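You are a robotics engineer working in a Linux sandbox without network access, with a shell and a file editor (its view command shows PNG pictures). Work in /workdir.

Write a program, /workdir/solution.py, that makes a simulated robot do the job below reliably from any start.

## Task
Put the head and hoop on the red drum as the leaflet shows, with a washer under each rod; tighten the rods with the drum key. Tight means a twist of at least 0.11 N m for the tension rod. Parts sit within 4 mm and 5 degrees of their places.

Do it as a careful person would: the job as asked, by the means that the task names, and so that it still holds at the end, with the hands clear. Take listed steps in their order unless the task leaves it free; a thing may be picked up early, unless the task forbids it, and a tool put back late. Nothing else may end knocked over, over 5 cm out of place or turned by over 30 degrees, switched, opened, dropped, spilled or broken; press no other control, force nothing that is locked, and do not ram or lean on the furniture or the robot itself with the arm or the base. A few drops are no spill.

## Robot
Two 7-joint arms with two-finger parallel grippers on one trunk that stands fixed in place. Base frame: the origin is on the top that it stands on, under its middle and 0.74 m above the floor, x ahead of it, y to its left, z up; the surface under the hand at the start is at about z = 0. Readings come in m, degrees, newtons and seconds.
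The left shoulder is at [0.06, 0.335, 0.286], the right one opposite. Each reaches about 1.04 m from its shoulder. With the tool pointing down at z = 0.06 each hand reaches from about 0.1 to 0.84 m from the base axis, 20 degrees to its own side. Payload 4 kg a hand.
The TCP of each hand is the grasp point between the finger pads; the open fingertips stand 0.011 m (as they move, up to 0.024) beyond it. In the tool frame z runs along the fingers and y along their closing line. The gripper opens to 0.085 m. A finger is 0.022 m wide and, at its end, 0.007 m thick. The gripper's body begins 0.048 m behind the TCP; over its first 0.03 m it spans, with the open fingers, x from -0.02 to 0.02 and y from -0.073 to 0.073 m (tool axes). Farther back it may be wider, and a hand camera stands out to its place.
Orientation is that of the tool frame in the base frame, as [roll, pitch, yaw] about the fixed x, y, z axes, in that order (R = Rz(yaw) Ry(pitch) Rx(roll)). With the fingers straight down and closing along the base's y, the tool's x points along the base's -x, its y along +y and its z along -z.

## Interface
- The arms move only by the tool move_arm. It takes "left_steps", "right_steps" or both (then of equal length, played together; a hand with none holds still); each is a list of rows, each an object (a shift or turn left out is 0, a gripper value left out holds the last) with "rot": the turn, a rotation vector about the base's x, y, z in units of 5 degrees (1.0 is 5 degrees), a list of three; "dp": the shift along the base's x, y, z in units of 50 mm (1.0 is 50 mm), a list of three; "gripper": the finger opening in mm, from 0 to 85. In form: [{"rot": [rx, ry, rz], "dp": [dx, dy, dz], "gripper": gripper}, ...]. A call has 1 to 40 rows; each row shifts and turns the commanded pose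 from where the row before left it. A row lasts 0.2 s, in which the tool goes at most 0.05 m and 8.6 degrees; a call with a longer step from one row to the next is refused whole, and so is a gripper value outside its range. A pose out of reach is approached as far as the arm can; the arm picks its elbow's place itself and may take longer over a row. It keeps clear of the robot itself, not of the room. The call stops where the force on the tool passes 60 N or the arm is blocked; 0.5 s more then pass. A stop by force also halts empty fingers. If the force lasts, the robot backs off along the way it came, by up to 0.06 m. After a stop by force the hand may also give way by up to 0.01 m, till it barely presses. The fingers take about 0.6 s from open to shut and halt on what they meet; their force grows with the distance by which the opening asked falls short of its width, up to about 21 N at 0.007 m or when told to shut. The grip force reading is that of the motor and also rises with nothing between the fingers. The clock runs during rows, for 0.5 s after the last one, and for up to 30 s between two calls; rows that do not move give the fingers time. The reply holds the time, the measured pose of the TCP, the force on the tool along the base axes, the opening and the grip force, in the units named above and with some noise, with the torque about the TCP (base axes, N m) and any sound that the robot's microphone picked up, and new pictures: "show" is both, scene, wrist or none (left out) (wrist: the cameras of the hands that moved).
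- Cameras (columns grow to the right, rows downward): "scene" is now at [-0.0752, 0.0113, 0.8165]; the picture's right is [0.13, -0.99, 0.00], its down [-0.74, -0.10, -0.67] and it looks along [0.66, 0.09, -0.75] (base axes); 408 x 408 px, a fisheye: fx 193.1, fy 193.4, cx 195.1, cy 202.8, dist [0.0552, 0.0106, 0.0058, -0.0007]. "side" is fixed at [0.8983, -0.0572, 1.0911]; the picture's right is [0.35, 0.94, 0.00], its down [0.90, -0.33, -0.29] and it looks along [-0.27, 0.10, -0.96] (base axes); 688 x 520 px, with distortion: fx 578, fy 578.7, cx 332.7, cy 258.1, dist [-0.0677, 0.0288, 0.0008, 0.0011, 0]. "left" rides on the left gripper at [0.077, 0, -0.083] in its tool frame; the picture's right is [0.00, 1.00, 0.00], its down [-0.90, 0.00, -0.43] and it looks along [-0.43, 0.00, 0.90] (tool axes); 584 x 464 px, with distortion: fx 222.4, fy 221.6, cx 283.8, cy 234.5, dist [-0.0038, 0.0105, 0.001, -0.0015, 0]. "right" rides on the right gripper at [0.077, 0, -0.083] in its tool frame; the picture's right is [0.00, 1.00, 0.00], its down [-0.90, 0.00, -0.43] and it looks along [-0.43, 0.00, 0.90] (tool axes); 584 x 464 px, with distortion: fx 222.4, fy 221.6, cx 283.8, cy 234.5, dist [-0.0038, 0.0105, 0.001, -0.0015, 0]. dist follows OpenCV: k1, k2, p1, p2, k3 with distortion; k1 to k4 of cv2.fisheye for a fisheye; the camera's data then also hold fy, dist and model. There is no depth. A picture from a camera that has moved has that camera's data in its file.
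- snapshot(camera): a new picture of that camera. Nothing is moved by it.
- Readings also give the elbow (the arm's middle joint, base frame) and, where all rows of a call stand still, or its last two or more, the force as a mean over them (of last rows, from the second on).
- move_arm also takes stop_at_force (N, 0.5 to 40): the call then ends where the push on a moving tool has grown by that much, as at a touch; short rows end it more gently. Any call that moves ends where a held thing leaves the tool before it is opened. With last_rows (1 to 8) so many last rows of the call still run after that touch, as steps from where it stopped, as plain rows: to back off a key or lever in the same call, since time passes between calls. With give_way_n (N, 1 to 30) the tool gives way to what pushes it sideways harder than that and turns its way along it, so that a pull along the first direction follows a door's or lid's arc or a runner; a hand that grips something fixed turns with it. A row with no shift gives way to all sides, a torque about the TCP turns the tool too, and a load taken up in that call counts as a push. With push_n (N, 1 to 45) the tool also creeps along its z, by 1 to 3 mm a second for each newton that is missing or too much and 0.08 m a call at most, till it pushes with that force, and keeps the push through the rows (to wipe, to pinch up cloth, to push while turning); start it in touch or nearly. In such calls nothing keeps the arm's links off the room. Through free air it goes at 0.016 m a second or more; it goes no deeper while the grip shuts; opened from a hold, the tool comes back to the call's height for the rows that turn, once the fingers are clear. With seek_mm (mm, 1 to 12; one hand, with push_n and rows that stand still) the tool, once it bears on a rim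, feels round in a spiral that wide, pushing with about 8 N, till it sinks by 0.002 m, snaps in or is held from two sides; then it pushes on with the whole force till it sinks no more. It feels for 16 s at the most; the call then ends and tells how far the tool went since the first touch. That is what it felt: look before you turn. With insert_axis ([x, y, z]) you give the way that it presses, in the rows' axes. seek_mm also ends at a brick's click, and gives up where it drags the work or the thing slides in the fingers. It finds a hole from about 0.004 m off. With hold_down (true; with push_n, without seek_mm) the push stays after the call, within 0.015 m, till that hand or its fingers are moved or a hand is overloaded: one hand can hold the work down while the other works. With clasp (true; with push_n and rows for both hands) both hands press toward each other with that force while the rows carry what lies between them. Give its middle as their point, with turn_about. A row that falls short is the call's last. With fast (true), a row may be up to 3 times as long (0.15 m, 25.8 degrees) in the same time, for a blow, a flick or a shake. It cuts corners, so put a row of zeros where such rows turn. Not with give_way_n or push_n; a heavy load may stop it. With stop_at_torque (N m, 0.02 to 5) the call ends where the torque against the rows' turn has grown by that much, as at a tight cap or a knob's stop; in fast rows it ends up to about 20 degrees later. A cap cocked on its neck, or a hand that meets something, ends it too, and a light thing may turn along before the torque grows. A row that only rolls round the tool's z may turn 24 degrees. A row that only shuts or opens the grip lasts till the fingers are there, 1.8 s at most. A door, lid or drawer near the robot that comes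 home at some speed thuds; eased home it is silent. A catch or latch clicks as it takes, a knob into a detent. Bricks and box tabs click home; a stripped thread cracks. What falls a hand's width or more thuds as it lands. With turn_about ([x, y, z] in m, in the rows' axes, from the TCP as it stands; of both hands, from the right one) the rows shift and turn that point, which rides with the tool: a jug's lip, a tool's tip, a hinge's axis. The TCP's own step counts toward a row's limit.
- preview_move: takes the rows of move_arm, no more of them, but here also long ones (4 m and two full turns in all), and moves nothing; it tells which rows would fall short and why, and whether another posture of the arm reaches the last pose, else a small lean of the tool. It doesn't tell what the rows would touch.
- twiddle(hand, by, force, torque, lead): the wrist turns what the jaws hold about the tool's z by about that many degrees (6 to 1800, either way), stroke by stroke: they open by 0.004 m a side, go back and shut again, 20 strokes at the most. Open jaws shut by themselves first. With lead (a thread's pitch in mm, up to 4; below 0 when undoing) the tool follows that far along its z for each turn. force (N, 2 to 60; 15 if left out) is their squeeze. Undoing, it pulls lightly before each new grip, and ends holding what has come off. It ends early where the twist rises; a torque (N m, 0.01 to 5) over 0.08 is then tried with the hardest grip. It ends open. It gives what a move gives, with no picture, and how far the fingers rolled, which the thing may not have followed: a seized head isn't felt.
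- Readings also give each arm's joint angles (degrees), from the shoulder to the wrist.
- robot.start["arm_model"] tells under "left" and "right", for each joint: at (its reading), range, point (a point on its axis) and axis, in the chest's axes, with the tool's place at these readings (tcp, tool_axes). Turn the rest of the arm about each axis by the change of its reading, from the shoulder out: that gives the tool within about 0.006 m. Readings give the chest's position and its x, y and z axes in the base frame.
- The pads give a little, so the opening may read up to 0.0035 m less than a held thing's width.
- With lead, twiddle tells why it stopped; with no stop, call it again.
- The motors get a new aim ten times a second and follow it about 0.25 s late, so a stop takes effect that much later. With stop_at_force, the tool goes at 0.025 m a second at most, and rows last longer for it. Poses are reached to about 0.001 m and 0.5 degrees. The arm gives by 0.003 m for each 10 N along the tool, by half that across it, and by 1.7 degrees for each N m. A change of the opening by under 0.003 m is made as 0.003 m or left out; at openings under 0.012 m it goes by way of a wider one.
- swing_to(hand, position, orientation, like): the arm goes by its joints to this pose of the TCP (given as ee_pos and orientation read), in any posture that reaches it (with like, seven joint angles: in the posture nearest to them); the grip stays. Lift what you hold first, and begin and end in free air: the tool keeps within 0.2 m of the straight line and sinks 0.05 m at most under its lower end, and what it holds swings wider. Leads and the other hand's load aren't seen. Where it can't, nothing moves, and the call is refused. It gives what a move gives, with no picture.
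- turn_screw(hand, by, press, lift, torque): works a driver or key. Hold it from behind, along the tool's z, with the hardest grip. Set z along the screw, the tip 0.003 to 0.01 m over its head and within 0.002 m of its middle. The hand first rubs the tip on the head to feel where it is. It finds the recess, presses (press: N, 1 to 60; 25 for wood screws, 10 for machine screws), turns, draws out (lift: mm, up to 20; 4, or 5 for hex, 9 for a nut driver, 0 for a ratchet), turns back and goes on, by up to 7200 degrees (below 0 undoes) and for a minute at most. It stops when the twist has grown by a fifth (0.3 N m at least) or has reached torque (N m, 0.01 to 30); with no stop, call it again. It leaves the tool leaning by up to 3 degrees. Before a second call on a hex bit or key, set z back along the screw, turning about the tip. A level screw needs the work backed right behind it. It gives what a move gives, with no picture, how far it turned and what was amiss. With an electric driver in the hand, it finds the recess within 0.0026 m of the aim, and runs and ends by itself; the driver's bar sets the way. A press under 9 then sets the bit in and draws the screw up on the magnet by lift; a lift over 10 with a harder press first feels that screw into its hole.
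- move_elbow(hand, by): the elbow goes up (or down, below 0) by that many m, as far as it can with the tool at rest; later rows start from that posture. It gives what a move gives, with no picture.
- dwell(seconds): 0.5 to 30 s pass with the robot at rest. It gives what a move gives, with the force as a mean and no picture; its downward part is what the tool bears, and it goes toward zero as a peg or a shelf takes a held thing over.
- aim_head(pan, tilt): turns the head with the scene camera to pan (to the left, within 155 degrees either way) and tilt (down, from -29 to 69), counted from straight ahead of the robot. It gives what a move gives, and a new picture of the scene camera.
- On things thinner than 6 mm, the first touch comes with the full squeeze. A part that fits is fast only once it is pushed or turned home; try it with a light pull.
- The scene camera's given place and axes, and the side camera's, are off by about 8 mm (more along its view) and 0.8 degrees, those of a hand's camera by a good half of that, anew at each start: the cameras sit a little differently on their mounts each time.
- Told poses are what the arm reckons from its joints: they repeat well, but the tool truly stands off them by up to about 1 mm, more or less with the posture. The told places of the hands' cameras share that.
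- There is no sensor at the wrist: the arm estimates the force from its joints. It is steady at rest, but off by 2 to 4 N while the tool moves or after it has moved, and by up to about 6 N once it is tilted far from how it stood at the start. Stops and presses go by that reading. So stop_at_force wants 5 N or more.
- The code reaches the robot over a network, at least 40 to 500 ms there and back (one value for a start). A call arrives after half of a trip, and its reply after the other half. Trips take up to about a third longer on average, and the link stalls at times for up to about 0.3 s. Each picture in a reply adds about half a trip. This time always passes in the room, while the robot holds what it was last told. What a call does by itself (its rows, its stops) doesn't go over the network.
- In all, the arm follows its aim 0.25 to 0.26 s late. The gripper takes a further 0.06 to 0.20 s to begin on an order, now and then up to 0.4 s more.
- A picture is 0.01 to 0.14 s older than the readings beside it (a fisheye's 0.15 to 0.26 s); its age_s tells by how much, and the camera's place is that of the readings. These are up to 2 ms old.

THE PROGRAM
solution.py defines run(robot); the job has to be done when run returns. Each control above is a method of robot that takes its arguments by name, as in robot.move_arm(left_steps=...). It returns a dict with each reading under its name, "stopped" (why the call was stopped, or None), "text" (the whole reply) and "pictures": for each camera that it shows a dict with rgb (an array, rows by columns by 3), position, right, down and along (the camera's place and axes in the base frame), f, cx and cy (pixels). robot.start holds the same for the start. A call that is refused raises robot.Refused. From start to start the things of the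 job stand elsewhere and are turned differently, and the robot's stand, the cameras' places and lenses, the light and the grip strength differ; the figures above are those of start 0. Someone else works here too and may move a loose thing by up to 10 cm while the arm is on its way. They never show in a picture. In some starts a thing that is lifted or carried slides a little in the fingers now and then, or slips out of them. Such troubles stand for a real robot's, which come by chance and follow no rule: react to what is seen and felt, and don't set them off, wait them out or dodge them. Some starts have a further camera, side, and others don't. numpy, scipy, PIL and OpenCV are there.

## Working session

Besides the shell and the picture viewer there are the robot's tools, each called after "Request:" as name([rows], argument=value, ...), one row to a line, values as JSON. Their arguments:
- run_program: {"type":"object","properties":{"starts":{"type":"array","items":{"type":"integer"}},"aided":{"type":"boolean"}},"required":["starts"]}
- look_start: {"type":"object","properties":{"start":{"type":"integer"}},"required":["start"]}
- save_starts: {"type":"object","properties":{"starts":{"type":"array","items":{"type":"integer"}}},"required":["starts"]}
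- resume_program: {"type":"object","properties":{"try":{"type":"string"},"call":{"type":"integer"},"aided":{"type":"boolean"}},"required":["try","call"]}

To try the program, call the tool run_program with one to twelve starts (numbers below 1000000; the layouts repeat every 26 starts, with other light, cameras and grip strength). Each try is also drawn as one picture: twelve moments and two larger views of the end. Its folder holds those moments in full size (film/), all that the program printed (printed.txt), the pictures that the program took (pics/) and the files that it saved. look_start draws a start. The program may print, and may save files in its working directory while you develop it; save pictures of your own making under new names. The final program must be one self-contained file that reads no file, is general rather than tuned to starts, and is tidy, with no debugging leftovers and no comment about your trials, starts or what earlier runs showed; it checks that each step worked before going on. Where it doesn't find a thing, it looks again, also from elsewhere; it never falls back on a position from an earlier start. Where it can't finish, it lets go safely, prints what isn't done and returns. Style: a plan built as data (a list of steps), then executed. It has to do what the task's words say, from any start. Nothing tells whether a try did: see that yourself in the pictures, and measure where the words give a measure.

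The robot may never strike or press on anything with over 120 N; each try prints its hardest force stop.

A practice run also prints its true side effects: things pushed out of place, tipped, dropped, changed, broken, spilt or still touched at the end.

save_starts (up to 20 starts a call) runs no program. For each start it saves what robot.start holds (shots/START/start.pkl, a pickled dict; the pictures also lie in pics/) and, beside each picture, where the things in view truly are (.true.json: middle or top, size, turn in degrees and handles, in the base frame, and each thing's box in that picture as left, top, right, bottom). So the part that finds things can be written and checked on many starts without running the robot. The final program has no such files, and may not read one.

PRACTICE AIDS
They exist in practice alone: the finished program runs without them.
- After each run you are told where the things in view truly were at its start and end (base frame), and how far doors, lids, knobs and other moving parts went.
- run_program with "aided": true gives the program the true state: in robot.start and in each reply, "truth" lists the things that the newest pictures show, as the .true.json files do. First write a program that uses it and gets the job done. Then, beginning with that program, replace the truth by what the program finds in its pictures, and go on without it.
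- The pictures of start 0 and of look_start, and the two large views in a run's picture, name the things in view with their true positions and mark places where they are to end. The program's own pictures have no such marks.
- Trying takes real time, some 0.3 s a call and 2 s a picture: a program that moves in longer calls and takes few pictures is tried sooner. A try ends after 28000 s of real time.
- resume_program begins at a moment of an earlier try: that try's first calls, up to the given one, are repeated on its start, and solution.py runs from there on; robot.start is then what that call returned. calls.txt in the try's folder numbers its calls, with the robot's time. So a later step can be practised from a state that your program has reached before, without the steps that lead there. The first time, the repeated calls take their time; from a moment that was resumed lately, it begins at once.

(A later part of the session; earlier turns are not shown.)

Request:
run_program(starts=[26,27,28,29,30,31,32,33,34,35,36,37], aided=true)

```text
start 26: the program ran to its end; ended at 715 s after 355 calls; force stops 0; side effects: tom rod1 on the floor; picture: runs/043_start26/film.png
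truly, at the start (base frame, m): drum shell middle [0.511, -0.05, 0.05], turned 80.0 degrees; drum head middle [0.56, -0.295, 0.069], turned 90.0 degrees; drum hoop middle [0.556, 0.313, 0.015], turned -84.0 degrees; sleeved washer middle [0.694, -0.17, 0.033], turned 90.0 degrees; sleeved washer middle [0.694, -0.132, 0.033], turned 90.0 degrees; sleeved washer middle [0.694, -0.094, 0.033], turned 90.0 degrees; sleeved washer middle [0.694, -0.056, 0.033], turned 90.0 degrees; tension rod middle [0.694, -0.018, 0.03], turned 90.0 degrees; tension rod middle [0.694, 0.02, 0.03], turned 90.0 degrees; tension rod middle [0.694, 0.058, 0.03], turned 90.0 degrees; tension rod middle [0.694, 0.096, 0.03], turned 90.0 degrees; leaflet middle [0.224, 0.027, 0.133], turned 100.0 degrees; drum key middle [0.694, 0.145, 0.05], turned -180.0 degrees
truly, at the end (base frame, m): drum shell middle [0.511, -0.05, 0.05], turned 80.0 degrees; drum head middle [0.512, -0.05, 0.093], turned 75.0 degrees; drum hoop middle [0.513, -0.051, 0.103], turned -100.0 degrees; sleeved washer middle [0.612, 0.019, 0.101], turned 125.0 degrees; sleeved washer middle [0.443, 0.049, 0.107], turned -145.0 degrees; sleeved washer middle [0.413, -0.12, 0.103], turned -55.0 degrees; sleeved washer middle [0.582, -0.15, 0.096], turned 35.0 degrees; tension rod middle [0.611, 0.019, 0.09], turned 125.0 degrees; tension rod middle [0.483, 0.156, -0.736], turned 52.0 degrees; tension rod middle [0.694, 0.058, 0.03], turned 90.0 degrees; tension rod middle [0.694, 0.096, 0.03], turned 88.0 degrees; leaflet middle [0.224, 0.027, 0.133], turned 100.0 degrees; yellow patch lead middle [0.415, 0.532, 0.004]; yellow patch plug middle [0.276, 0.508, 0.008], turned -90.0 degrees; yellow patch plug middle [0.276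, 0.556, 0.008], turned -90.0 degrees; green patch lead middle [0.415, 0.625, 0.004]
rod 1: forced slip
rod 1: the right hand did not get there
rod 1: the right hand did not get there
rod 1: the right hand did not get there

start 27: the program ran to its end; ended at 1105 s after 559 calls; force stops 0; side effects: none; picture: runs/043_start27/film.png
truly, at the start (base frame, m): drum shell middle [0.506, 0.005, 0.05], turned 104.0 degrees; drum head middle [0.56, -0.295, 0.069], turned 90.0 degrees; drum hoop middle [0.568, 0.319, 0.015], turned 94.0 degrees; sleeved washer middle [0.694, -0.17, 0.033], turned 90.0 degrees; sleeved washer middle [0.694, -0.132, 0.033], turned 90.0 degrees; sleeved washer middle [0.694, -0.094, 0.033], turned 90.0 degrees; sleeved washer middle [0.694, -0.056, 0.033], turned 90.0 degrees; tension rod middle [0.694, -0.018, 0.03], turned 90.0 degrees; tension rod middle [0.694, 0.02, 0.03], turned 90.0 degrees; tension rod middle [0.694, 0.058, 0.03], turned 90.0 degrees; tension rod middle [0.694, 0.096, 0.03], turned 90.0 degrees; leaflet middle [0.209, 0.021, 0.133], turned 84.0 degrees; drum key middle [0.694, 0.145, 0.05], turned -180.0 degrees
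truly, at the end (base frame, m): drum shell middle [0.505, 0.005, 0.05], turned 104.0 degrees; drum head middle [0.504, 0.006, 0.093], turned 90.0 degrees; drum hoop middle [0.505, 0.005, 0.098], turned 104.0 degrees; sleeved washer middle [0.567, 0.11, 0.097], turned 146.0 degrees; sleeved washer middle [0.4, 0.068, 0.097], turned -128.0 degrees; sleeved washer middle [0.443, -0.1, 0.097], turned -31.0 degrees; sleeved washer middle [0.61, -0.057, 0.097], turned -32.0 degrees; tension rod middle [0.568, 0.11, 0.09], turned 61.0 degrees; tension rod middle [0.4, 0.068, 0.09], turned -31.0 degrees; tension rod middle [0.443, -0.1, 0.09], turned -31.0 degrees; tension rod middle [0.61, -0.057, 0.09], turned 59.0 degrees; drum key middle [0.685, 0.031, 0.037], turned -51.0 degrees; microphone barrel middle [0.34, -0.63, 0.052], turned -90.0 degrees; leaflet middle [0.209, 0.021, 0.133], turned 84.0 degrees; microphone body middle [0.37, -0.73, 0.024], turned -90.0 degrees
rod 0: forced slip
rod 0: the rod was not found
rod 0: the rod did not go in
rod 1: forced slip
key 0: forced slip
key 1: forced slip

start 28: the program ran to its end; ended at 1059 s after 510 calls; force stops 0; side effects: none; picture: runs/043_start28/film.png
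truly, at the start (base frame, m): drum shell middle [0.515, -0.062, 0.05], turned -4.0 degrees; drum head middle [0.56, -0.295, 0.069], turned 90.0 degrees; drum hoop middle [0.538, 0.319, 0.015], turned 178.0 degrees; sleeved washer middle [0.694, -0.17, 0.033], turned 90.0 degrees; sleeved washer middle [0.694, -0.132, 0.033], turned 90.0 degrees; sleeved washer middle [0.694, -0.094, 0.033], turned 90.0 degrees; sleeved washer middle [0.694, -0.056, 0.033], turned 90.0 degrees; tension rod middle [0.694, -0.018, 0.03], turned 90.0 degrees; tension rod middle [0.694, 0.02, 0.03], turned 90.0 degrees; tension rod middle [0.694, 0.058, 0.03], turned 90.0 degrees; tension rod middle [0.694, 0.096, 0.03], turned 90.0 degrees; leaflet middle [0.277, 0.101, 0.133], turned 88.0 degrees; drum key middle [0.694, 0.145, 0.05], turned -180.0 degrees
truly, at the end (base frame, m): drum shell middle [0.515, -0.061, 0.05], turned -4.0 degrees; drum head middle [0.514, -0.06, 0.093], turned 75.0 degrees; drum hoop middle [0.515, -0.06, 0.098], turned 176.0 degrees; sleeved washer middle [0.607, 0.02, 0.097], turned 135.0 degrees; sleeved washer middle [0.435, 0.032, 0.097], turned -113.0 degrees; sleeved washer middle [0.423, -0.14, 0.097], turned -15.0 degrees; sleeved washer middle [0.595, -0.152, 0.097], turned 41.0 degrees; tension rod middle [0.607, 0.02, 0.09], turned 131.0 degrees; tension rod middle [0.435, 0.032, 0.09], turned -138.0 degrees; tension rod middle [0.423, -0.141, 0.09], turned -48.0 degrees; tension rod middle [0.681, 0.097, 0.053], turned 89.0 degrees; leaflet middle [0.277, 0.101, 0.133], turned 88.0 degrees; drum key middle [0.694, 0.145, 0.05], turned -180.0 degrees; microphone barrel middle [0.34, -0.63, 0.052], turned -90.0 degrees; microphone body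 middle [0.37, -0.73, 0.024], turned -90.0 degrees; yellow patch plug middle [0.276, 0.508, 0.008], turned -90.0 degrees
rod 1: forced slip
rod 3: forced slip
rod 3: the rod was not found
rod 3: the rod was not found
rod 3: the rod was not found

start 29: the program ran to its end; ended at 899 s after 438 calls; force stops 0; side effects: none; picture: runs/043_start29/film.png
truly, at the start (base frame, m): drum shell middle [0.504, -0.006, 0.05], turned -119.0 degrees; drum head middle [0.56, -0.295, 0.069], turned 90.0 degrees; drum hoop middle [0.506, 0.299, 0.015], turned 20.0 degrees; sleeved washer middle [0.694, -0.17, 0.033], turned 90.0 degrees; sleeved washer middle [0.694, -0.132, 0.033], turned 90.0 degrees; sleeved washer middle [0.694, -0.094, 0.033], turned 90.0 degrees; sleeved washer middle [0.694, -0.056, 0.033], turned 90.0 degrees; tension rod middle [0.694, -0.018, 0.03], turned 90.0 degrees; tension rod middle [0.694, 0.02, 0.03], turned 90.0 degrees; tension rod middle [0.694, 0.058, 0.03], turned 90.0 degrees; tension rod middle [0.694, 0.096, 0.03], turned 90.0 degrees; leaflet middle [0.199, -0.042, 0.133], turned 97.0 degrees; drum key middle [0.694, 0.145, 0.05], turned -180.0 degrees
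truly, at the end (base frame, m): drum shell middle [0.504, -0.006, 0.05], turned -119.0 degrees; drum head middle [0.504, -0.006, 0.093], turned 90.0 degrees; drum hoop middle [0.504, -0.007, 0.098], turned 61.0 degrees; sleeved washer middle [0.621, 0.028, 0.097], turned 99.0 degrees; sleeved washer middle [0.47, 0.11, 0.097], turned -164.0 degrees; sleeved washer middle [0.387, -0.041, 0.097], turned -77.0 degrees; sleeved washer middle [0.539, -0.124, 0.097], turned -74.0 degrees; tension rod middle [0.47, 0.111, 0.09], turned -163.0 degrees; tension rod middle [0.705, 0.082, 0.034], turned 157.0 degrees; tension rod middle [0.694, 0.096, 0.03], turned 90.0 degrees; leaflet middle [0.199, -0.042, 0.133], turned 97.0 degrees; yellow patch lead middle [0.415, 0.532, 0.004]; yellow patch plug middle [0.276, 0.508, 0.008], turned -90.0 degrees; green patch lead middle [0.415, 0.625, 0.004]; yellow patch plug middle [0.276, 0.556, 0.008], turned -90.0 degrees; green patch plug middle [0.276, 0.601, 0.008], turned -90.0 degrees
rod 0: forced slip
rod 2: forced slip
rod 2: the rod was not found
rod 2: the rod was not found
rod 2: the rod was not found

start 30: the program ran to its end; ended at 493 s after 250 calls; force stops 0; side effects: none; picture: runs/043_start30/film.png
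truly, at the start (base frame, m): drum shell middle [0.458, -0.027, 0.05], turned -130.0 degrees; drum head middle [0.51, -0.295, 0.069], turned 90.0 degrees; drum hoop middle [0.539, 0.334, 0.015], turned -98.0 degrees; sleeved washer middle [0.644, -0.17, 0.033], turned 90.0 degrees; sleeved washer middle [0.644, -0.132, 0.033], turned 90.0 degrees; sleeved washer middle [0.644, -0.094, 0.033], turned 90.0 degrees; sleeved washer middle [0.644, -0.056, 0.033], turned 90.0 degrees; tension rod middle [0.644, -0.018, 0.03], turned 90.0 degrees; tension rod middle [0.644, 0.02, 0.03], turned 90.0 degrees; tension rod middle [0.644, 0.058, 0.03], turned 90.0 degrees; tension rod middle [0.644, 0.096, 0.03], turned 90.0 degrees; drum key middle [0.644, 0.145, 0.05], turned -180.0 degrees; leaflet middle [0.188, 0.048, 0.133], turned 85.0 degrees; yellow patch lead middle [0.365, 0.532, 0.004]; yellow patch plug middle [0.226, 0.508, 0.008], turned -90.0 degrees
truly, at the end (base frame, m): drum shell middle [0.458, -0.027, 0.05], turned -130.0 degrees; drum head middle [0.457, -0.026, 0.093], turned 90.0 degrees; drum hoop middle [0.457, -0.027, 0.098], turned -130.0 degrees; sleeved washer middle [0.578, -0.016, 0.097], turned 96.0 degrees; sleeved washer middle [0.445, 0.095, 0.097], turned -175.0 degrees; sleeved washer middle [0.529, -0.128, 0.007], turned -80.0 degrees; sleeved washer middle [0.644, -0.056, 0.033], turned 90.0 degrees; tension rod middle [0.644, -0.018, 0.03], turned 90.0 degrees; tension rod middle [0.644, 0.02, 0.03], turned 90.0 degrees; tension rod middle [0.644, 0.058, 0.03], turned 90.0 degrees; tension rod middle [0.644, 0.096, 0.03], turned 90.0 degrees; yellow patch lead middle [0.365, 0.532, 0.004]; leaflet middle [0.188, 0.048, 0.133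], turned 85.0 degrees; green patch lead middle [0.365, 0.625, 0.004]; yellow patch plug middle [0.226, 0.508, 0.008], turned -90.0 degrees; drum key middle [0.644, 0.145, 0.05], turned -180.0 degrees
washer 2: forced slip
washer 2: there is no room to pick a loose part up
washer 2: there is no room to pick a loose part up
washer 2: there is no room to pick a loose part up

start 31: the program ran to its end; ended at 496 s after 270 calls; force stops 0; side effects: tom washer3 is still touched; picture: runs/043_start31/film.png
truly, at the start (base frame, m): drum shell middle [0.534, -0.065, 0.05], turned -87.0 degrees; drum head middle [0.56, -0.295, 0.069], turned 90.0 degrees; drum hoop middle [0.487, 0.29, 0.015], turned 176.0 degrees; sleeved washer middle [0.694, -0.17, 0.033], turned 90.0 degrees; sleeved washer middle [0.694, -0.132, 0.033], turned 90.0 degrees; sleeved washer middle [0.694, -0.094, 0.033], turned 90.0 degrees; sleeved washer middle [0.694, -0.056, 0.033], turned 90.0 degrees; tension rod middle [0.694, -0.018, 0.03], turned 90.0 degrees; tension rod middle [0.694, 0.02, 0.03], turned 90.0 degrees; tension rod middle [0.694, 0.058, 0.03], turned 90.0 degrees; tension rod middle [0.694, 0.096, 0.03], turned 90.0 degrees; leaflet middle [0.26, -0.121, 0.133], turned 99.0 degrees; drum key middle [0.694, 0.145, 0.05], turned -180.0 degrees
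truly, at the end (base frame, m): drum shell middle [0.532, -0.062, 0.05], turned -86.0 degrees; drum head middle [0.531, -0.062, 0.093], turned 76.0 degrees; drum hoop middle [0.528, -0.061, 0.104], turned -173.0 degrees; sleeved washer middle [0.603, 0.034, 0.105], turned 139.0 degrees; sleeved washer middle [0.432, 0.014, 0.097], turned -176.0 degrees; sleeved washer middle [0.452, -0.157, 0.1], turned -42.0 degrees; sleeved washer middle [0.489, -0.051, 0.203], turned 76.0 degrees; tension rod middle [0.694, -0.018, 0.03], turned 90.0 degrees; tension rod middle [0.694, 0.02, 0.03], turned 90.0 degrees; tension rod middle [0.694, 0.058, 0.03], turned 90.0 degrees; tension rod middle [0.694, 0.096, 0.03], turned 90.0 degrees; leaflet middle [0.26, -0.121, 0.133], turned 99.0 degrees; yellow patch lead middle [0.415, 0.532, 0.004]; yellow patch plug middle [0.276, 0.508, 0.008], turned -90.0 degrees; drum key middle [0.694, 0.145, 0.05], turned -180.0 degrees; green patch lead middle [0.415, 0.625, 0.004]
washer 1: forced slip
washer 3: an ear of the hoop was not found
washer 3: the drum's lugs were not found
washer 3: the drum's lugs were not found
washer 3: the drum's lugs were not found

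start 32: the program ran to its end; ended at 598 s after 344 calls; force stops 0; side effects: none; picture: runs/043_start32/film.png
truly, at the start (base frame, m): drum shell middle [0.485, 0.038, 0.05], turned -109.0 degrees; drum head middle [0.56, -0.295, 0.069], turned 90.0 degrees; drum hoop middle [0.547, 0.34, 0.015], turned -26.0 degrees; sleeved washer middle [0.694, -0.17, 0.033], turned 90.0 degrees; sleeved washer middle [0.694, -0.132, 0.033], turned 90.0 degrees; sleeved washer middle [0.694, -0.094, 0.033], turned 90.0 degrees; sleeved washer middle [0.694, -0.056, 0.033], turned 90.0 degrees; tension rod middle [0.694, -0.018, 0.03], turned 90.0 degrees; tension rod middle [0.694, 0.02, 0.03], turned 90.0 degrees; leaflet middle [0.241, -0.033, 0.133], turned 88.0 degrees; drum key middle [0.694, 0.145, 0.05], turned -180.0 degrees; yellow patch lead middle [0.415, 0.532, 0.004]; yellow patch plug middle [0.276, 0.508, 0.008], turned -90.0 degrees; yellow patch plug middle [0.276, 0.556, 0.008], turned -90.0 degrees
truly, at the end (base frame, m): drum shell middle [0.486, 0.038, 0.05], turned -109.0 degrees; drum head middle [0.487, 0.038, 0.093], turned 89.0 degrees; drum hoop middle [0.486, 0.038, 0.098], turned -19.0 degrees; sleeved washer middle [0.596, 0.092, 0.097], turned 116.0 degrees; sleeved washer middle [0.433, 0.148, 0.097], turned -154.0 degrees; sleeved washer middle [0.377, -0.015, 0.097], turned -63.0 degrees; sleeved washer middle [0.54, -0.072, 0.097], turned -64.0 degrees; leaflet middle [0.241, -0.033, 0.133], turned 88.0 degrees; yellow patch plug middle [0.276, 0.508, 0.008], turned -90.0 degrees; microphone barrel middle [0.34, -0.63, 0.052], turned -90.0 degrees; yellow patch plug middle [0.276, 0.556, 0.008], turned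 -90.0 degrees; yellow patch lead middle [0.415, 0.532, 0.004]; green patch plug middle [0.276, 0.601, 0.008], turned -90.0 degrees; microphone body middle [0.37, -0.73, 0.024], turned -90.0 degrees; green patch plug middle [0.276, 0.649, 0.008], turned -90.0 degrees; green patch lead middle [0.415, 0.625, 0.004]
rod 1: forced slip
rod 1: the left hand did not get there
rod 1: the left hand did not get there
rod 1: the left hand did not get there

start 33: the program ran to its end; ended at 942 s after 478 calls; force stops 0; side effects: none; picture: runs/043_start33/film.png
truly, at the start (base frame, m): drum shell middle [0.504, -0.034, 0.05], turned -89.0 degrees; drum head middle [0.56, -0.295, 0.069], turned 90.0 degrees; drum hoop middle [0.508, 0.228, 0.015], turned -2.0 degrees; sleeved washer middle [0.694, -0.17, 0.033], turned 90.0 degrees; sleeved washer middle [0.694, -0.132, 0.033], turned 90.0 degrees; sleeved washer middle [0.694, -0.094, 0.033], turned 90.0 degrees; sleeved washer middle [0.694, -0.056, 0.033], turned 90.0 degrees; tension rod middle [0.694, -0.018, 0.03], turned 90.0 degrees; tension rod middle [0.694, 0.02, 0.03], turned 90.0 degrees; tension rod middle [0.694, 0.058, 0.03], turned 90.0 degrees; tension rod middle [0.694, 0.096, 0.03], turned 90.0 degrees; leaflet middle [0.241, -0.052, 0.133], turned 96.0 degrees; drum key middle [0.694, 0.145, 0.05], turned -180.0 degrees
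truly, at the end (base frame, m): drum shell middle [0.504, -0.034, 0.05], turned -89.0 degrees; drum head middle [0.504, -0.034, 0.093], turned 91.0 degrees; drum hoop middle [0.504, -0.034, 0.098], turned 91.0 degrees; sleeved washer middle [0.588, 0.053, 0.097], turned 135.0 degrees; sleeved washer middle [0.415, 0.05, 0.097], turned -134.0 degrees; sleeved washer middle [0.419, -0.122, 0.097], turned -45.0 degrees; sleeved washer middle [0.591, -0.119, 0.097], turned -47.0 degrees; tension rod middle [0.588, 0.054, 0.09], turned 47.0 degrees; tension rod middle [0.415, 0.05, 0.09], turned -133.0 degrees; tension rod middle [0.419, -0.123, 0.09], turned 128.0 degrees; tension rod middle [0.694, 0.096, 0.03], turned 90.0 degrees; leaflet middle [0.241, -0.052, 0.133], turned 96.0 degrees; yellow patch lead middle [0.415, 0.532, 0.004]; yellow patch plug middle [0.276, 0.508, 0.008], turned -90.0 degrees; green patch lead middle [0.415, 0.625, 0.004]; yellow patch plug middle [0.276, 0.556, 0.008], turned -90.0 degrees
rod 0: the right hand was stopped on its way (stopped in row 4 (right hand): the held thing left the tool; the commanded pose is now the measured one)
rod 2: forced slip
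rod 2: the rod is no longer in the fingers
rod 2: the rod was not found
rod 2: the rod was not found

start 34: the program ran to its end; ended at 437 s after 223 calls; force stops 0; side effects: none; picture: runs/043_start34/film.png
truly, at the start (base frame, m): drum shell middle [0.509, 0.024, 0.05], turned -14.0 degrees; drum head middle [0.56, -0.295, 0.069], turned 90.0 degrees; drum hoop middle [0.569, 0.328, 0.015], turned -83.0 degrees; sleeved washer middle [0.694, -0.17, 0.033], turned 90.0 degrees; sleeved washer middle [0.694, -0.132, 0.033], turned 90.0 degrees; sleeved washer middle [0.694, -0.094, 0.033], turned 91.0 degrees; sleeved washer middle [0.694, -0.056, 0.033], turned 90.0 degrees; tension rod middle [0.694, -0.018, 0.03], turned 90.0 degrees; tension rod middle [0.694, 0.02, 0.03], turned 90.0 degrees; tension rod middle [0.694, 0.058, 0.03], turned 90.0 degrees; tension rod middle [0.694, 0.096, 0.03], turned 90.0 degrees; leaflet middle [0.241, -0.016, 0.133], turned 97.0 degrees; drum key middle [0.694, 0.145, 0.05], turned -180.0 degrees
truly, at the end (base frame, m): drum shell middle [0.509, 0.024, 0.05], turned -14.0 degrees; drum head middle [0.509, 0.025, 0.093], turned 90.0 degrees; drum hoop middle [0.51, 0.026, 0.098], turned -12.0 degrees; sleeved washer middle [0.613, 0.092, 0.097], turned 122.0 degrees; sleeved washer middle [0.444, 0.129, 0.097], turned -148.0 degrees; sleeved washer middle [0.509, -0.068, 0.108], turned -154.0 degrees; sleeved washer middle [0.694, -0.056, 0.033], turned 90.0 degrees; tension rod middle [0.694, -0.018, 0.03], turned 90.0 degrees; tension rod middle [0.694, 0.02, 0.03], turned 90.0 degrees; tension rod middle [0.694, 0.058, 0.03], turned 90.0 degrees; tension rod middle [0.694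, 0.096, 0.03], turned 90.0 degrees; leaflet middle [0.241, -0.016, 0.133], turned 97.0 degrees; drum key middle [0.694, 0.145, 0.05], turned -180.0 degrees; yellow patch lead middle [0.415, 0.532, 0.004]; yellow patch plug middle [0.276, 0.508, 0.008], turned -90.0 degrees; green patch lead middle [0.415, 0.625, 0.004]
washer 2: forced slip
washer 2: a loose part is not in the fingers
washer 2: a loose part is not in the fingers
washer 2: a loose part is not in the fingers

start 35: the program ran to its end; ended at 911 s after 491 calls; force stops 0; side effects: none; picture: runs/043_start35/film.png
truly, at the start (base frame, m): drum shell middle [0.505, -0.049, 0.05], turned -173.0 degrees; drum head middle [0.56, -0.295, 0.069], turned 90.0 degrees; drum hoop middle [0.522, 0.266, 0.015], turned -86.0 degrees; sleeved washer middle [0.694, -0.17, 0.033], turned 90.0 degrees; sleeved washer middle [0.694, -0.132, 0.033], turned 90.0 degrees; sleeved washer middle [0.694, -0.094, 0.033], turned 90.0 degrees; sleeved washer middle [0.694, -0.056, 0.033], turned 90.0 degrees; tension rod middle [0.694, -0.018, 0.03], turned 90.0 degrees; tension rod middle [0.694, 0.02, 0.03], turned 90.0 degrees; tension rod middle [0.694, 0.058, 0.03], turned 90.0 degrees; tension rod middle [0.694, 0.096, 0.03], turned 90.0 degrees; leaflet middle [0.195, 0.001, 0.133], turned 84.0 degrees
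truly, at the end (base frame, m): drum shell middle [0.505, -0.05, 0.05], turned -173.0 degrees; drum head middle [0.504, -0.049, 0.093], turned 75.0 degrees; drum hoop middle [0.505, -0.049, 0.098], turned -82.0 degrees; sleeved washer middle [0.579, 0.047, 0.097], turned 143.0 degrees; sleeved washer middle [0.408, 0.025, 0.097], turned -127.0 degrees; sleeved washer middle [0.43, -0.146, 0.097], turned -36.0 degrees; sleeved washer middle [0.602, -0.123, 0.097], turned -38.0 degrees; tension rod middle [0.579, 0.047, 0.09], turned -128.0 degrees; tension rod middle [0.408, 0.025, 0.09], turned -127.0 degrees; tension rod middle [0.431, -0.146, 0.09], turned -38.0 degrees; tension rod middle [0.692, 0.07, 0.034], turned 165.0 degrees; leaflet middle [0.195, 0.001, 0.133], turned 84.0 degrees; microphone barrel middle [0.34, -0.63, 0.052], turned -90.0 degrees; drum key middle [0.694, 0.145, 0.05], turned -180.0 degrees; microphone body middle [0.37, -0.73, 0.024], turned -90.0 degrees; yellow patch plug middle [0.276, 0.508, 0.008], turned -90.0 degrees
rod 0: forced slip
rod 0: a loose part is not in the fingers
rod 3: forced slip
rod 3: the rod was not found
rod 3: the rod was not found
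rod 3: the rod was not found

start 36: the program ran to its end; ended at 485 s after 254 calls; force stops 0; side effects: none; picture: runs/043_start36/film.png
truly, at the start (base frame, m): drum shell middle [0.506, -0.009, 0.05], turned -132.0 degrees; drum head middle [0.56, -0.295, 0.069], turned 90.0 degrees; drum hoop middle [0.554, 0.332, 0.015], turned -139.0 degrees; sleeved washer middle [0.695, -0.17, 0.033], turned 92.0 degrees; sleeved washer middle [0.694, -0.132, 0.033], turned 90.0 degrees; sleeved washer middle [0.694, -0.094, 0.033], turned 90.0 degrees; sleeved washer middle [0.694, -0.056, 0.033], turned 90.0 degrees; tension rod middle [0.694, -0.018, 0.03], turned 90.0 degrees; tension rod middle [0.694, 0.02, 0.03], turned 90.0 degrees; tension rod middle [0.694, 0.058, 0.03], turned 90.0 degrees; tension rod middle [0.694, 0.096, 0.03], turned 90.0 degrees; leaflet middle [0.215, 0.039, 0.133], turned 82.0 degrees
truly, at the end (base frame, m): drum shell middle [0.506, -0.009, 0.05], turned -132.0 degrees; drum head middle [0.506, -0.009, 0.093], turned 90.0 degrees; drum hoop middle [0.506, -0.01, 0.098], turned -132.0 degrees; sleeved washer middle [0.628, -0.004, 0.097], turned 95.0 degrees; sleeved washer middle [0.502, 0.112, 0.099], turned -177.0 degrees; sleeved washer middle [0.694, -0.094, 0.033], turned 90.0 degrees; sleeved washer middle [0.694, -0.056, 0.033], turned 90.0 degrees; tension rod middle [0.694, -0.018, 0.03], turned 90.0 degrees; tension rod middle [0.694, 0.02, 0.03], turned 90.0 degrees; tension rod middle [0.694, 0.058, 0.03], turned 90.0 degrees; tension rod middle [0.694, 0.096, 0.03], turned 90.0 degrees; leaflet middle [0.215, 0.039, 0.133], turned 82.0 degrees; yellow patch lead middle [0.415,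 0.532, 0.004]; yellow patch plug middle [0.276, 0.508, 0.008], turned -90.0 degrees; green patch lead middle [0.415, 0.625, 0.004]; yellow patch plug middle [0.276, 0.556, 0.008], turned -90.0 degrees
washer 1: the washer is no longer in the fingers
washer 1: there is no room to pick a loose part up
washer 1: the washer was not found
washer 1: the washer was not found

start 37: the program ran to its end; ended at 716 s after 327 calls; force stops 0; side effects: tom rod1 on the floor; picture: runs/043_start37/film.png
truly, at the start (base frame, m): drum shell middle [0.506, -0.027, 0.05], turned -25.0 degrees; drum head middle [0.56, -0.295, 0.069], turned 90.0 degrees; drum hoop middle [0.5, 0.294, 0.015], turned 18.0 degrees; sleeved washer middle [0.694, -0.17, 0.033], turned 90.0 degrees; sleeved washer middle [0.694, -0.132, 0.033], turned 90.0 degrees; sleeved washer middle [0.694, -0.094, 0.033], turned 90.0 degrees; sleeved washer middle [0.694, -0.056, 0.033], turned 90.0 degrees; tension rod middle [0.694, -0.018, 0.03], turned 90.0 degrees; tension rod middle [0.694, 0.02, 0.03], turned 90.0 degrees; tension rod middle [0.694, 0.058, 0.03], turned 90.0 degrees; tension rod middle [0.694, 0.096, 0.03], turned 90.0 degrees; drum key middle [0.694, 0.145, 0.05], turned -180.0 degrees; leaflet middle [0.205, -0.015, 0.133], turned 98.0 degrees; yellow patch lead middle [0.415, 0.532, 0.004]; yellow patch plug middle [0.276, 0.508, 0.008], turned -90.0 degrees
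truly, at the end (base frame, m): drum shell middle [0.506, -0.027, 0.05], turned -24.0 degrees; drum head middle [0.505, -0.026, 0.093], turned 91.0 degrees; drum hoop middle [0.506, -0.027, 0.098], turned -24.0 degrees; sleeved washer middle [0.62, 0.016, 0.097], turned 111.0 degrees; sleeved washer middle [0.462, 0.086, 0.097], turned -159.0 degrees; sleeved washer middle [0.393, -0.07, 0.097], turned -69.0 degrees; sleeved washer middle [0.55, -0.14, 0.097], turned -69.0 degrees; tension rod middle [0.62, 0.016, 0.09], turned 111.0 degrees; tension rod middle [1.254, -0.049, -0.736], turned -101.0 degrees; tension rod middle [0.694, 0.058, 0.03], turned 90.0 degrees; tension rod middle [0.694, 0.096, 0.03], turned 90.0 degrees; leaflet middle [0.205, -0.015, 0.133], turned 98.0 degrees; yellow patch lead middle [0.415, 0.532, 0.004]; yellow patch plug middle [0.276, 0.508, 0.008], turned -90.0 degrees; green patch lead middle [0.415, 0.625, 0.004]; yellow patch plug middle [0.276, 0.556, 0.008], turned -90.0 degrees
rod 1: forced slip
rod 1: the rod was not found
rod 1: the rod was not found
rod 1: the rod was not found
```

```bash
cd /workdir; for d in runs/043_start*; do echo "== ${d##*/}"; grep -E "^PRINT|^GAVEUP|Error|^DROP|^IDENT|^PINCH|^GOT|^RETR|STEP 2" $d/out.txt | grep -v "STEP 2 " | sed 's/, / /g; s/Grip(point=//' | cut -c1-190; done
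```

```text
== 043_start26
DROP rod fall 4 near [678.2 19.8 210.0]
PRINT rod 1: forced slip
RETRIEVE rod left real 693
IDENT rod at [429.3 -27.0 101.5] 0.20 (87 0 0) [450.5 -42.7 105.5] h83 true [] view 76 2s
PRINT rod 1: the right hand did not get there
RETRIEVE rod left real 773
IDENT rod at [430.8 -29.1 101.5] 0.26 (87 0 0) [458.8 -45.0 105.5] h86 true [] view 89 3s
PRINT rod 1: the right hand did not get there
RETRIEVE rod left real 860
IDENT rod at [430.9 -26.7 101.5] 0.31 (87 0 0) [459.0 -43.7 105.5] h86 true [] view 102 2s
PRINT rod 1: the right hand did not get there
GAVEUP rod 1
NameError: name '_wreck' is not defined
== 043_start27
DROP rod fall 5 near [657.6 8.6 210.0]
PRINT rod 0: forced slip
RETRIEVE rod left real 474
IDENT rod at [649.1 34.7 0.0] 0.39 (87 0 0) [664.7 45.8 4.0] h115 true [('rod' [0.66 0.04 0.02] 107.0 128)] view 67 3s
IDENT rod at [376.0 27.1 0.0] 0.25 (87 0 0) [368.9 21.5 4.0] h-10 true [] view 69 3s
IDENT rod at [379.5 2.2 0.0] 0.24 (87 0 0) [367.4 15.1 4.0] h-11 true [] view 71 2s
PRINT rod 0: the rod was not found
RETRIEVE rod left real 593
IDENT rod at [648.2 33.7 0.0] 0.48 (87 0 0) [659.3 43.2 4.0] h-64 true [('rod' [0.66 0.04 0.02] 107.0 128)] view 84 3s
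PINCH left (0 0.036) line=0 width=0.0048 slant=-25) lean 10 w10.9
IDENT rod at [504.0 4.2 101.5] 0.86 (87 0 0) [513.8 5.8 105.5] h-82 true [('rod' [0.515 0.005 0.106] 98.0 86)] view 87 3s
PINCH right (0 0.028) line=0 width=0.0048 slant=0) lean 0 w5.1
GOT rod foot [500.2 0.7 261.5] w5.5 [('rod' [0.502 0.002 0.29] -9.0 4)] real 741
PRINT rod 0: the rod did not go in
DROP rod fall 22 near [500.9 45.4 210.0]
PRINT rod 1: forced slip
RETRIEVE rod left real 936
IDENT rod at [488.8 21.7 101.5] 0.76 (87 0 0) [499.3 31.3 105.5] h-45 true [('rod' [0.501 0.031 0.106] -45.0 86)] view 102 3s
PINCH right (0 0.028) line=0 width=0.0048 slant=0) lean 0 w4.7
GOT rod foot [501.7 1.6 261.2] w5.5 [('rod' [0.502 0.001 0.289] 170.0 0)] real 995
DROP key table [534.5 202.2 30.0]
PRINT key 0: forced slip
RETRIEVE key left real 1200
IDENT key at [534.9 250.2 0.0] 0.82 (99 0 0) [534.6 251.4 7.3] h-167 true [('key' [0.535 0.25 0.007] -166.0 99)] view 125 5s
PINCH left (0.02 0.0325) line=2 width=0.015 slant=0.0) lean 0 w16.4
IDENT key at [506.0 1.4 101.5] 0.86 (99 0 0) [504.5 4.9 108.8] h0 true [('key' [0.506 0.004 0.109] 0.0 99)] view 128 5s
PINCH right (0 0.008) line=0 width=0.0114 slant=0.0) lean 0 w11.7
GOT key foot [498.9 1.8 262.0] w6.6 [('key' [0.499 0.001 0.281] 170.0 0)] real 1342
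DROP key fall 2 near [529.7 109.4 190.0]
PRINT key 1: forced slip
AttributeError: 'KeySeat' object has no attribute 'put'
== 043_start28
DROP rod fall 14 near [537.1 15.0 210.0]
PRINT rod 1: forced slip
RETRIEVE rod left real 559
IDENT rod at [438.3 -38.8 101.5] 0.22 (87 0 0) [459.9 -56.0 105.5] h84 true [] view 68 3s
IDENT rod at [541.6 103.1 0.0] 0.74 (87 0 0) [534.7 103.5 4.0] h92 true [('rod' [0.534 0.103 0.004] -84.0 87)] view 76 3s
PINCH left (0 0.03) line=2 width=0.06 slant=0.0) lean 0 w60.0
IDENT rod at [514.3 -63.6 101.5] 0.80 (87 0 0) [514.0 -60.7 105.5] h3 true [('rod' [0.514 -0.061 0.106] -175.0 87)] view 79 4s
PINCH right (0 0.028) line=0 width=0.0048 slant=0) lean 0 w5.2
GOT rod foot [500.1 -0.9 260.9] w7.6 [('rod' [0.5 -0.001 0.29] 40.0 1)] real 732
DROP rod fall 2 near [692.7 96.1 210.0]
PRINT rod 3: forced slip
RETRIEVE rod right real 907
IDENT rod at [437.0 -38.7 101.5] 0.21 (87 0 0) [459.9 -55.3 105.5] h87 true [] view 93 2s
IDENT rod at [653.0 111.7 0.0] 0.33 (87 0 0) [668.5 124.5 4.0] h-5 true [] view 101 3s
IDENT rod at [397.3 -151.9 0.0] 0.24 (87 0 0) [394.0 -124.6 4.0] h-174 true [] view 103 2s
IDENT rod at [410.4 38.5 0.0] 0.27 (87 0 0) [404.0 10.5 4.0] h-12 true [] view 105 2s
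IDENT rod at [388.4 -83.5 0.0] 0.27 (87 0 0) [388.5 -95.6 4.0] h15 true [] view 107 2s
IDENT rod at [387.3 -39.9 0.0] 0.26 (87 0 0) [383.4 -66.5 4.0] h-170 true [] view 109 2s
PRINT rod 3: the rod was not found
RETRIEVE rod right real 1047
IDENT rod at [436.9 -38.2 101.5] 0.20 (87 0 0) [459.3 -55.4 105.5] h85 true [] view 117 3s
IDENT rod at [653.1 111.3 0.0] 0.43 (0 0 0) [665.8 100.8 30.0] h-2 true [] view 125 3s
IDENT rod at [411.1 38.6 0.0] 0.34 (87 0 0) [406.5 19.8 4.0] h169 true [] view 127 2s
IDENT rod at [399.0 -152.2 0.0] 0.37 (87 0 0) [395.9 -134.4 4.0] h4 true [] view 129 2s
IDENT rod at [387.0 -40.2 0.0] 0.29 (87 0 0) [392.5 -18.6 4.0] h157 true [] view 131 2s
PRINT rod 3: the rod was not found
RETRIEVE rod right real 1180
IDENT rod at [439.0 -38.6 101.5] 0.22 (87 0 0) [460.0 -55.9 105.5] h86 true [] view 139 2s
IDENT rod at [653.4 111.8 0.0] 0.35 (0 0 0) [665.4 100.4 30.0] h49 true [] view 147 3s
IDENT rod at [387.6 -84.5 0.0] 0.25 (87 0 0) [388.2 -95.6 4.0] h15 true [] view 149 2s
IDENT rod at [389.1 -38.3 0.0] 0.28 (87 0 0) [393.5 -17.2 4.0] h156 true [] view 151 2s
IDENT rod at [397.1 -152.3 0.0] 0.34 (87 0 0) [396.3 -134.8 4.0] h7 true [] view 153 2s
IDENT rod at [409.6 37.5 0.0] 0.25 (87 0 0) [403.8 11.9 4.0] h-12 true [] view 155 2s
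PRINT rod 3: the rod was not found
GAVEUP rod 3
NameError: name '_wreck' is not defined
== 043_start29
DROP rod fall 1 near [693.4 -18.7 180.3]
PRINT rod 0: forced slip
RETRIEVE rod left real 462
IDENT rod at [421.8 12.4 101.5] 0.05 (0 0 0) [436.0 14.3 131.5] h63 true [] view 60 3s
IDENT rod at [485.8 -69.6 101.5] 0.23 (0 0 0) [472.6 -78.4 131.5] h177 true [] view 62 2s
IDENT rod at [647.0 -30.8 0.0] 0.72 (87 0 0) [640.3 -43.9 4.0] h-28 true [('rod' [0.641 -0.044 0.004] -27.0 87)] view 70 3s
PINCH right (0 0.03) line=2 width=0.06 slant=0.0) lean 10 w2.0
IDENT rod at [501.0 -18.9 101.5] 1.00 (87 0 0) [500.5 -26.1 105.5] h179 true [('rod' [0.501 -0.026 0.106] 1.0 87)] view 73 3s
PINCH right (0 0.028) line=0 width=0.0048 slant=0) lean 0 w4.8
GOT rod foot [499.8 0.7 261.4] w5.4 [('rod' [0.5 0.001 0.29] -9.0 0)] real 660
DROP rod fall 3 near [692.0 57.4 210.0]
PRINT rod 2: forced slip
RETRIEVE rod left real 821
IDENT rod at [421.2 12.2 101.5] 0.19 (87 0 0) [441.6 12.2 105.5] h69 true [] view 86 3s
IDENT rod at [374.7 -27.2 0.0] 0.24 (87 0 0) [370.6 11.3 4.0] h174 true [] view 94 2s
IDENT rod at [423.9 -108.3 0.0] 0.29 (87 0 0) [399.0 -85.1 4.0] h40 true [] view 96 2s
PRINT rod 2: the rod was not found
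RETRIEVE rod left real 929
IDENT rod at [422.3 14.3 101.5] 0.20 (0 0 0) [457.3 1.4 131.5] h-69 true [] view 103 3s
IDENT rod at [425.7 -106.8 0.0] 0.28 (87 0 0) [400.8 -83.9 4.0] h40 true [] view 111 2s
PRINT rod 2: the rod was not found
RETRIEVE rod left real 1025
IDENT rod at [423.5 14.4 101.5] 0.21 (0 0 0) [456.7 3.7 131.5] h-107 true [] view 118 3s
IDENT rod at [423.7 -106.9 0.0] 0.28 (87 0 0) [399.6 -85.0 4.0] h41 true [] view 126 2s
PRINT rod 2: the rod was not found
GAVEUP rod 2
NameError: name '_wreck' is not defined
== 043_start30
DROP washer fall 14 near [536.3 -71.8 210.0]
PRINT washer 2: forced slip
RETRIEVE washer left real 395
IDENT washer at [376.5 -8.0 101.5] 0.08 (0 0 0) [403.2 -29.3 105.5] h5 true [] view 54 1s
IDENT washer at [528.3 -128.4 0.0] 1.29 (0 0 0) [530.0 -127.0 4.0] h76 true [('her' [0.529 -0.128 0.007] -80.0 90)] view 62 1s
PRINT washer 2: there is no room to pick a loose part up
RETRIEVE washer left real 474
IDENT washer at [528.2 -129.7 0.0] 1.32 (0 0 0) [529.9 -127.1 4.0] h69 true [('her' [0.529 -0.128 0.007] -80.0 90)] view 76 1s
PRINT washer 2: there is no room to pick a loose part up
RETRIEVE washer left real 538
IDENT washer at [379.9 -7.5 101.5] 0.10 (0 0 0) [404.6 -28.1 105.5] h177 true [] view 84 1s
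IDENT washer at [528.3 -129.9 0.0] 1.30 (0 0 0) [530.3 -127.2 4.0] h103 true [('her' [0.529 -0.128 0.007] -80.0 90)] view 92 1s
PRINT washer 2: there is no room to pick a loose part up
GAVEUP washer 2
NameError: name '_wreck' is not defined
== 043_start31
DROP washer fall 21 near [484.6 -12.0 210.0]
PRINT washer 1: forced slip
RETRIEVE washer left real 478
IDENT washer at [489.5 -16.7 101.5] 1.37 (0 0 0) [490.4 -19.0 105.5] h93 true [('her' [0.493 -0.019 0.108] -157.0 0)] view 60 1s
PINCH right (0 0) line=0 width=0.0142 slant=0.0) lean 0 w14.8
IDENT washer at [532.1 -62.4 101.5] 1.32 (0 0 0) [531.0 -62.9 105.5] h159 true [('her' [0.533 -0.063 0.108] 20.0 0)] view 63 1s
GOT washer foot [530.7 -63.0 101.5] w14.1 [('her' [0.532 -0.063 0.108] 23.0 0)] real 565
PRINT washer 3: an ear of the hoop was not found
PRINT washer 3: the drum's lugs were not found
PRINT washer 3: the drum's lugs were not found
PRINT washer 3: the drum's lugs were not found
GAVEUP washer 3
NameError: name '_wreck' is not defined
== 043_start32
DROP rod fall 7 near [626.6 48.7 210.0]
PRINT rod 1: forced slip
RETRIEVE rod left real 612
PRINT rod 1: the left hand did not get there
RETRIEVE rod left real 686
PRINT rod 1: the left hand did not get there
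RETRIEVE rod left real 749
PRINT rod 1: the left hand did not get there
GAVEUP rod 1
NameError: name '_wreck' is not defined
== 043_start33
PRINT rod 0: the right hand was stopped on its way (stopped in row 4 (right hand): the held thing left the tool; the commanded pose is now the measured one)
RETRIEVE rod left real 469
IDENT rod at [655.3 -11.0 0.0] 0.50 (87 0 0) [648.1 -21.7 4.0] h89 true [('rod' [0.655 -0.02 0.019] 90.0 124)] view 69 3s
PINCH right (0 0.028) line=0 width=0.0048 slant=0) lean 10 w10.8
IDENT rod at [509.2 -34.2 101.5] 1.05 (87 0 0) [517.3 -33.5 105.5] h-88 true [('rod' [0.517 -0.034 0.106] 92.0 86)] view 72 3s
PINCH right (0 0.028) line=0 width=0.0048 slant=0) lean 0 w5.2
GOT rod foot [500.6 -0.2 261.7] w5.2 [('rod' [0.5 0.0 0.291] -10.0 0)] real 612
DROP rod fall 9 near [607.0 3.0 210.0]
PRINT rod 2: forced slip
RETRIEVE rod right real 771
IDENT rod at [640.6 -102.6 0.0] 0.66 (87 0 0) [652.2 -111.8 4.0] h-131 true [('rod' [0.651 -0.112 0.004] 52.0 87)] view 91 3s
PINCH right (0 0.036) line=0 width=0.0048 slant=0) lean 10 w10.8
IDENT rod at [498.0 -35.5 101.5] 0.81 (87 0 0) [502.1 -35.8 105.5] h-92 true [('rod' [0.504 -0.035 0.106] 92.0 87)] view 94 3s
PINCH left (0 0.028) line=0 width=0.0048 slant=0) lean 0 w5.2
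GOT rod foot [499.5 0.6 262.0] w7.6 [('rod' [0.5 0.001 0.289] -120.0 0)] real 899
PRINT rod 2: the rod is no longer in the fingers
RETRIEVE rod right real 958
IDENT rod at [377.9 -11.2 0.0] 0.24 (87 0 0) [376.9 4.1 4.0] h166 true [] view 109 2s
IDENT rod at [391.4 57.5 0.0] 0.24 (87 0 0) [384.5 30.5 4.0] h-8 true [] view 111 2s
IDENT rod at [393.9 -133.2 0.0] 0.37 (87 0 0) [392.7 -117.1 4.0] h3 true [] view 113 2s
PRINT rod 2: the rod was not found
RETRIEVE rod right real 1061
IDENT rod at [377.4 -11.5 0.0] 0.24 (87 0 0) [369.0 -29.8 4.0] h-179 true [] view 126 2s
IDENT rod at [389.7 55.1 0.0] 0.27 (87 0 0) [385.1 29.8 4.0] h-5 true [] view 128 3s
IDENT rod at [393.4 -133.5 0.0] 0.26 (87 0 0) [388.2 -107.5 4.0] h-169 true [] view 130 2s
IDENT rod at [375.7 -56.9 0.0] 0.26 (87 0 0) [380.9 -80.8 4.0] h17 true [] view 132 2s
PRINT rod 2: the rod was not found
GAVEUP rod 2
NameError: name '_wreck' is not defined
== 043_start34
DROP washer fall 27 near [473.4 -38.5 210.0]
PRINT washer 2: forced slip
RETRIEVE washer left real 388
IDENT washer at [507.4 -65.9 101.5] 0.94 (0 0 0) [509.3 -66.8 105.5] h149 true [('her' [0.509 -0.068 0.108] -155.0 180)] view 54 1s
PRINT washer 2: a loose part is not in the fingers
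RETRIEVE washer left real 463
IDENT washer at [508.9 -64.7 101.5] 0.98 (0 0 0) [509.3 -66.7 105.5] h29 true [('her' [0.509 -0.068 0.108] -154.0 180)] view 62 1s
PRINT washer 2: a loose part is not in the fingers
RETRIEVE washer left real 541
IDENT washer at [507.1 -65.3 101.5] 0.99 (0 0 0) [509.5 -66.8 105.5] h113 true [('her' [0.51 -0.068 0.108] -154.0 180)] view 70 1s
PRINT washer 2: a loose part is not in the fingers
GAVEUP washer 2
NameError: name '_wreck' is not defined
== 043_start35
DROP rod fall 8 near [601.5 15.9 210.0]
PRINT rod 0: forced slip
RETRIEVE rod left real 447
IDENT rod at [428.0 -28.4 101.5] 0.22 (87 0 0) [451.9 -42.6 105.5] h83 true [] view 61 3s
IDENT rod at [629.6 37.2 0.0] 0.84 (87 0 0) [629.3 32.6 4.0] h-176 true [('rod' [0.629 0.033 0.004] -177.0 87)] view 69 3s
PRINT rod 0: a loose part is not in the fingers
RETRIEVE rod left real 541
IDENT rod at [426.1 -28.0 101.5] 0.21 (87 0 0) [451.8 -43.0 105.5] h86 true [] view 76 3s
IDENT rod at [647.4 52.3 0.0] 0.69 (87 0 0) [638.9 33.7 4.0] h160 true [('rod' [0.639 0.034 0.004] 159.0 87)] view 84 3s
PINCH left (0 0.036) line=0 width=0.0048 slant=-25) lean 0 w4.8
IDENT rod at [515.4 -47.6 101.5] 0.80 (87 0 0) [504.3 -47.3 105.5] h89 true [('rod' [0.504 -0.047 0.106] 89.0 87)] view 87 4s
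PINCH right (0 0.028) line=0 width=0.0048 slant=0) lean 0 w4.8
GOT rod foot [499.7 1.6 261.7] w5.6 [('rod' [0.499 0.001 0.291] 169.0 1)] real 715
DROP rod fall 1 near [692.8 96.6 180.6]
PRINT rod 3: forced slip
RETRIEVE rod right real 931
IDENT rod at [427.0 -27.8 101.5] 0.20 (87 0 0) [450.5 -43.9 105.5] h83 true [] view 103 2s
IDENT rod at [382.0 28.9 0.0] 0.23 (87 0 0) [379.3 3.4 4.0] h-3 true [] view 111 2s
PRINT rod 3: the rod was not found
RETRIEVE rod right real 1014
IDENT rod at [426.9 -28.5 101.5] 0.24 (87 0 0) [452.2 -43.9 105.5] h86 true [] view 119 2s
IDENT rod at [381.3 28.1 0.0] 0.23 (87 0 0) [378.6 2.8 4.0] h167 true [] view 127 2s
PRINT rod 3: the rod was not found
RETRIEVE rod right real 1096
IDENT rod at [381.2 28.0 0.0] 0.22 (87 0 0) [380.7 3.9 4.0] h4 true [] view 141 2s
PRINT rod 3: the rod was not found
GAVEUP rod 3
NameError: name '_wreck' is not defined
== 043_start36
PRINT washer 1: the washer is no longer in the fingers
RETRIEVE washer left real 358
IDENT washer at [424.9 9.5 101.5] 0.18 (0 0 0) [440.2 25.8 105.5] h99 true [] view 52 1s
IDENT washer at [358.4 -28.1 0.0] 0.41 (0 0 0) [356.3 -17.4 4.0] h81 true [] view 60 1s
IDENT washer at [485.5 -137.8 0.0] 0.45 (0 0 0) [491.8 -143.1 4.0] h24 true [] view 62 1s
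PRINT washer 1: there is no room to pick a loose part up
RETRIEVE washer left real 448
IDENT washer at [356.2 -28.1 0.0] 0.37 (0 0 0) [355.9 -17.9 4.0] h151 true [] view 76 1s
IDENT washer at [483.6 -136.4 0.0] 0.44 (0 0 0) [491.1 -141.7 4.0] h-2 true [] view 78 1s
PRINT washer 1: the washer was not found
RETRIEVE washer left real 520
IDENT washer at [425.6 8.3 101.5] 0.19 (0 0 0) [441.5 24.5 105.5] h39 true [] view 86 1s
IDENT washer at [356.5 -28.2 0.0] 0.44 (0 0 0) [355.9 -17.6 4.0] h129 true [] view 94 1s
IDENT washer at [485.9 -139.4 0.0] 0.44 (0 0 0) [491.8 -143.3 4.0] h121 true [] view 96 1s
PRINT washer 1: the washer was not found
GAVEUP washer 1
NameError: name '_wreck' is not defined
== 043_start37
DROP rod fall 2 near [692.6 20.4 210.0]
PRINT rod 1: forced slip
RETRIEVE rod left real 610
IDENT rod at [376.8 -49.9 0.0] 0.25 (87 0 0) [370.7 -20.8 4.0] h179 true [] view 72 2s
IDENT rod at [364.5 -78.1 0.0] 0.38 (87 0 0) [369.1 -61.7 4.0] h-11 true [] view 74 3s
PRINT rod 1: the rod was not found
RETRIEVE rod left real 720
IDENT rod at [365.5 -78.9 0.0] 0.24 (87 0 0) [386.1 -93.5 4.0] h56 true [] view 87 2s
PRINT rod 1: the rod was not found
RETRIEVE rod left real 802
IDENT rod at [377.1 -49.9 0.0] 0.26 (87 0 0) [371.0 -19.1 4.0] h179 true [] view 100 2s
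IDENT rod at [363.3 -77.3 0.0] 0.32 (87 0 0) [377.0 -84.8 4.0] h-124 true [] view 102 2s
PRINT rod 1: the rod was not found
GAVEUP rod 1
NameError: name '_wreck' is not defined
```

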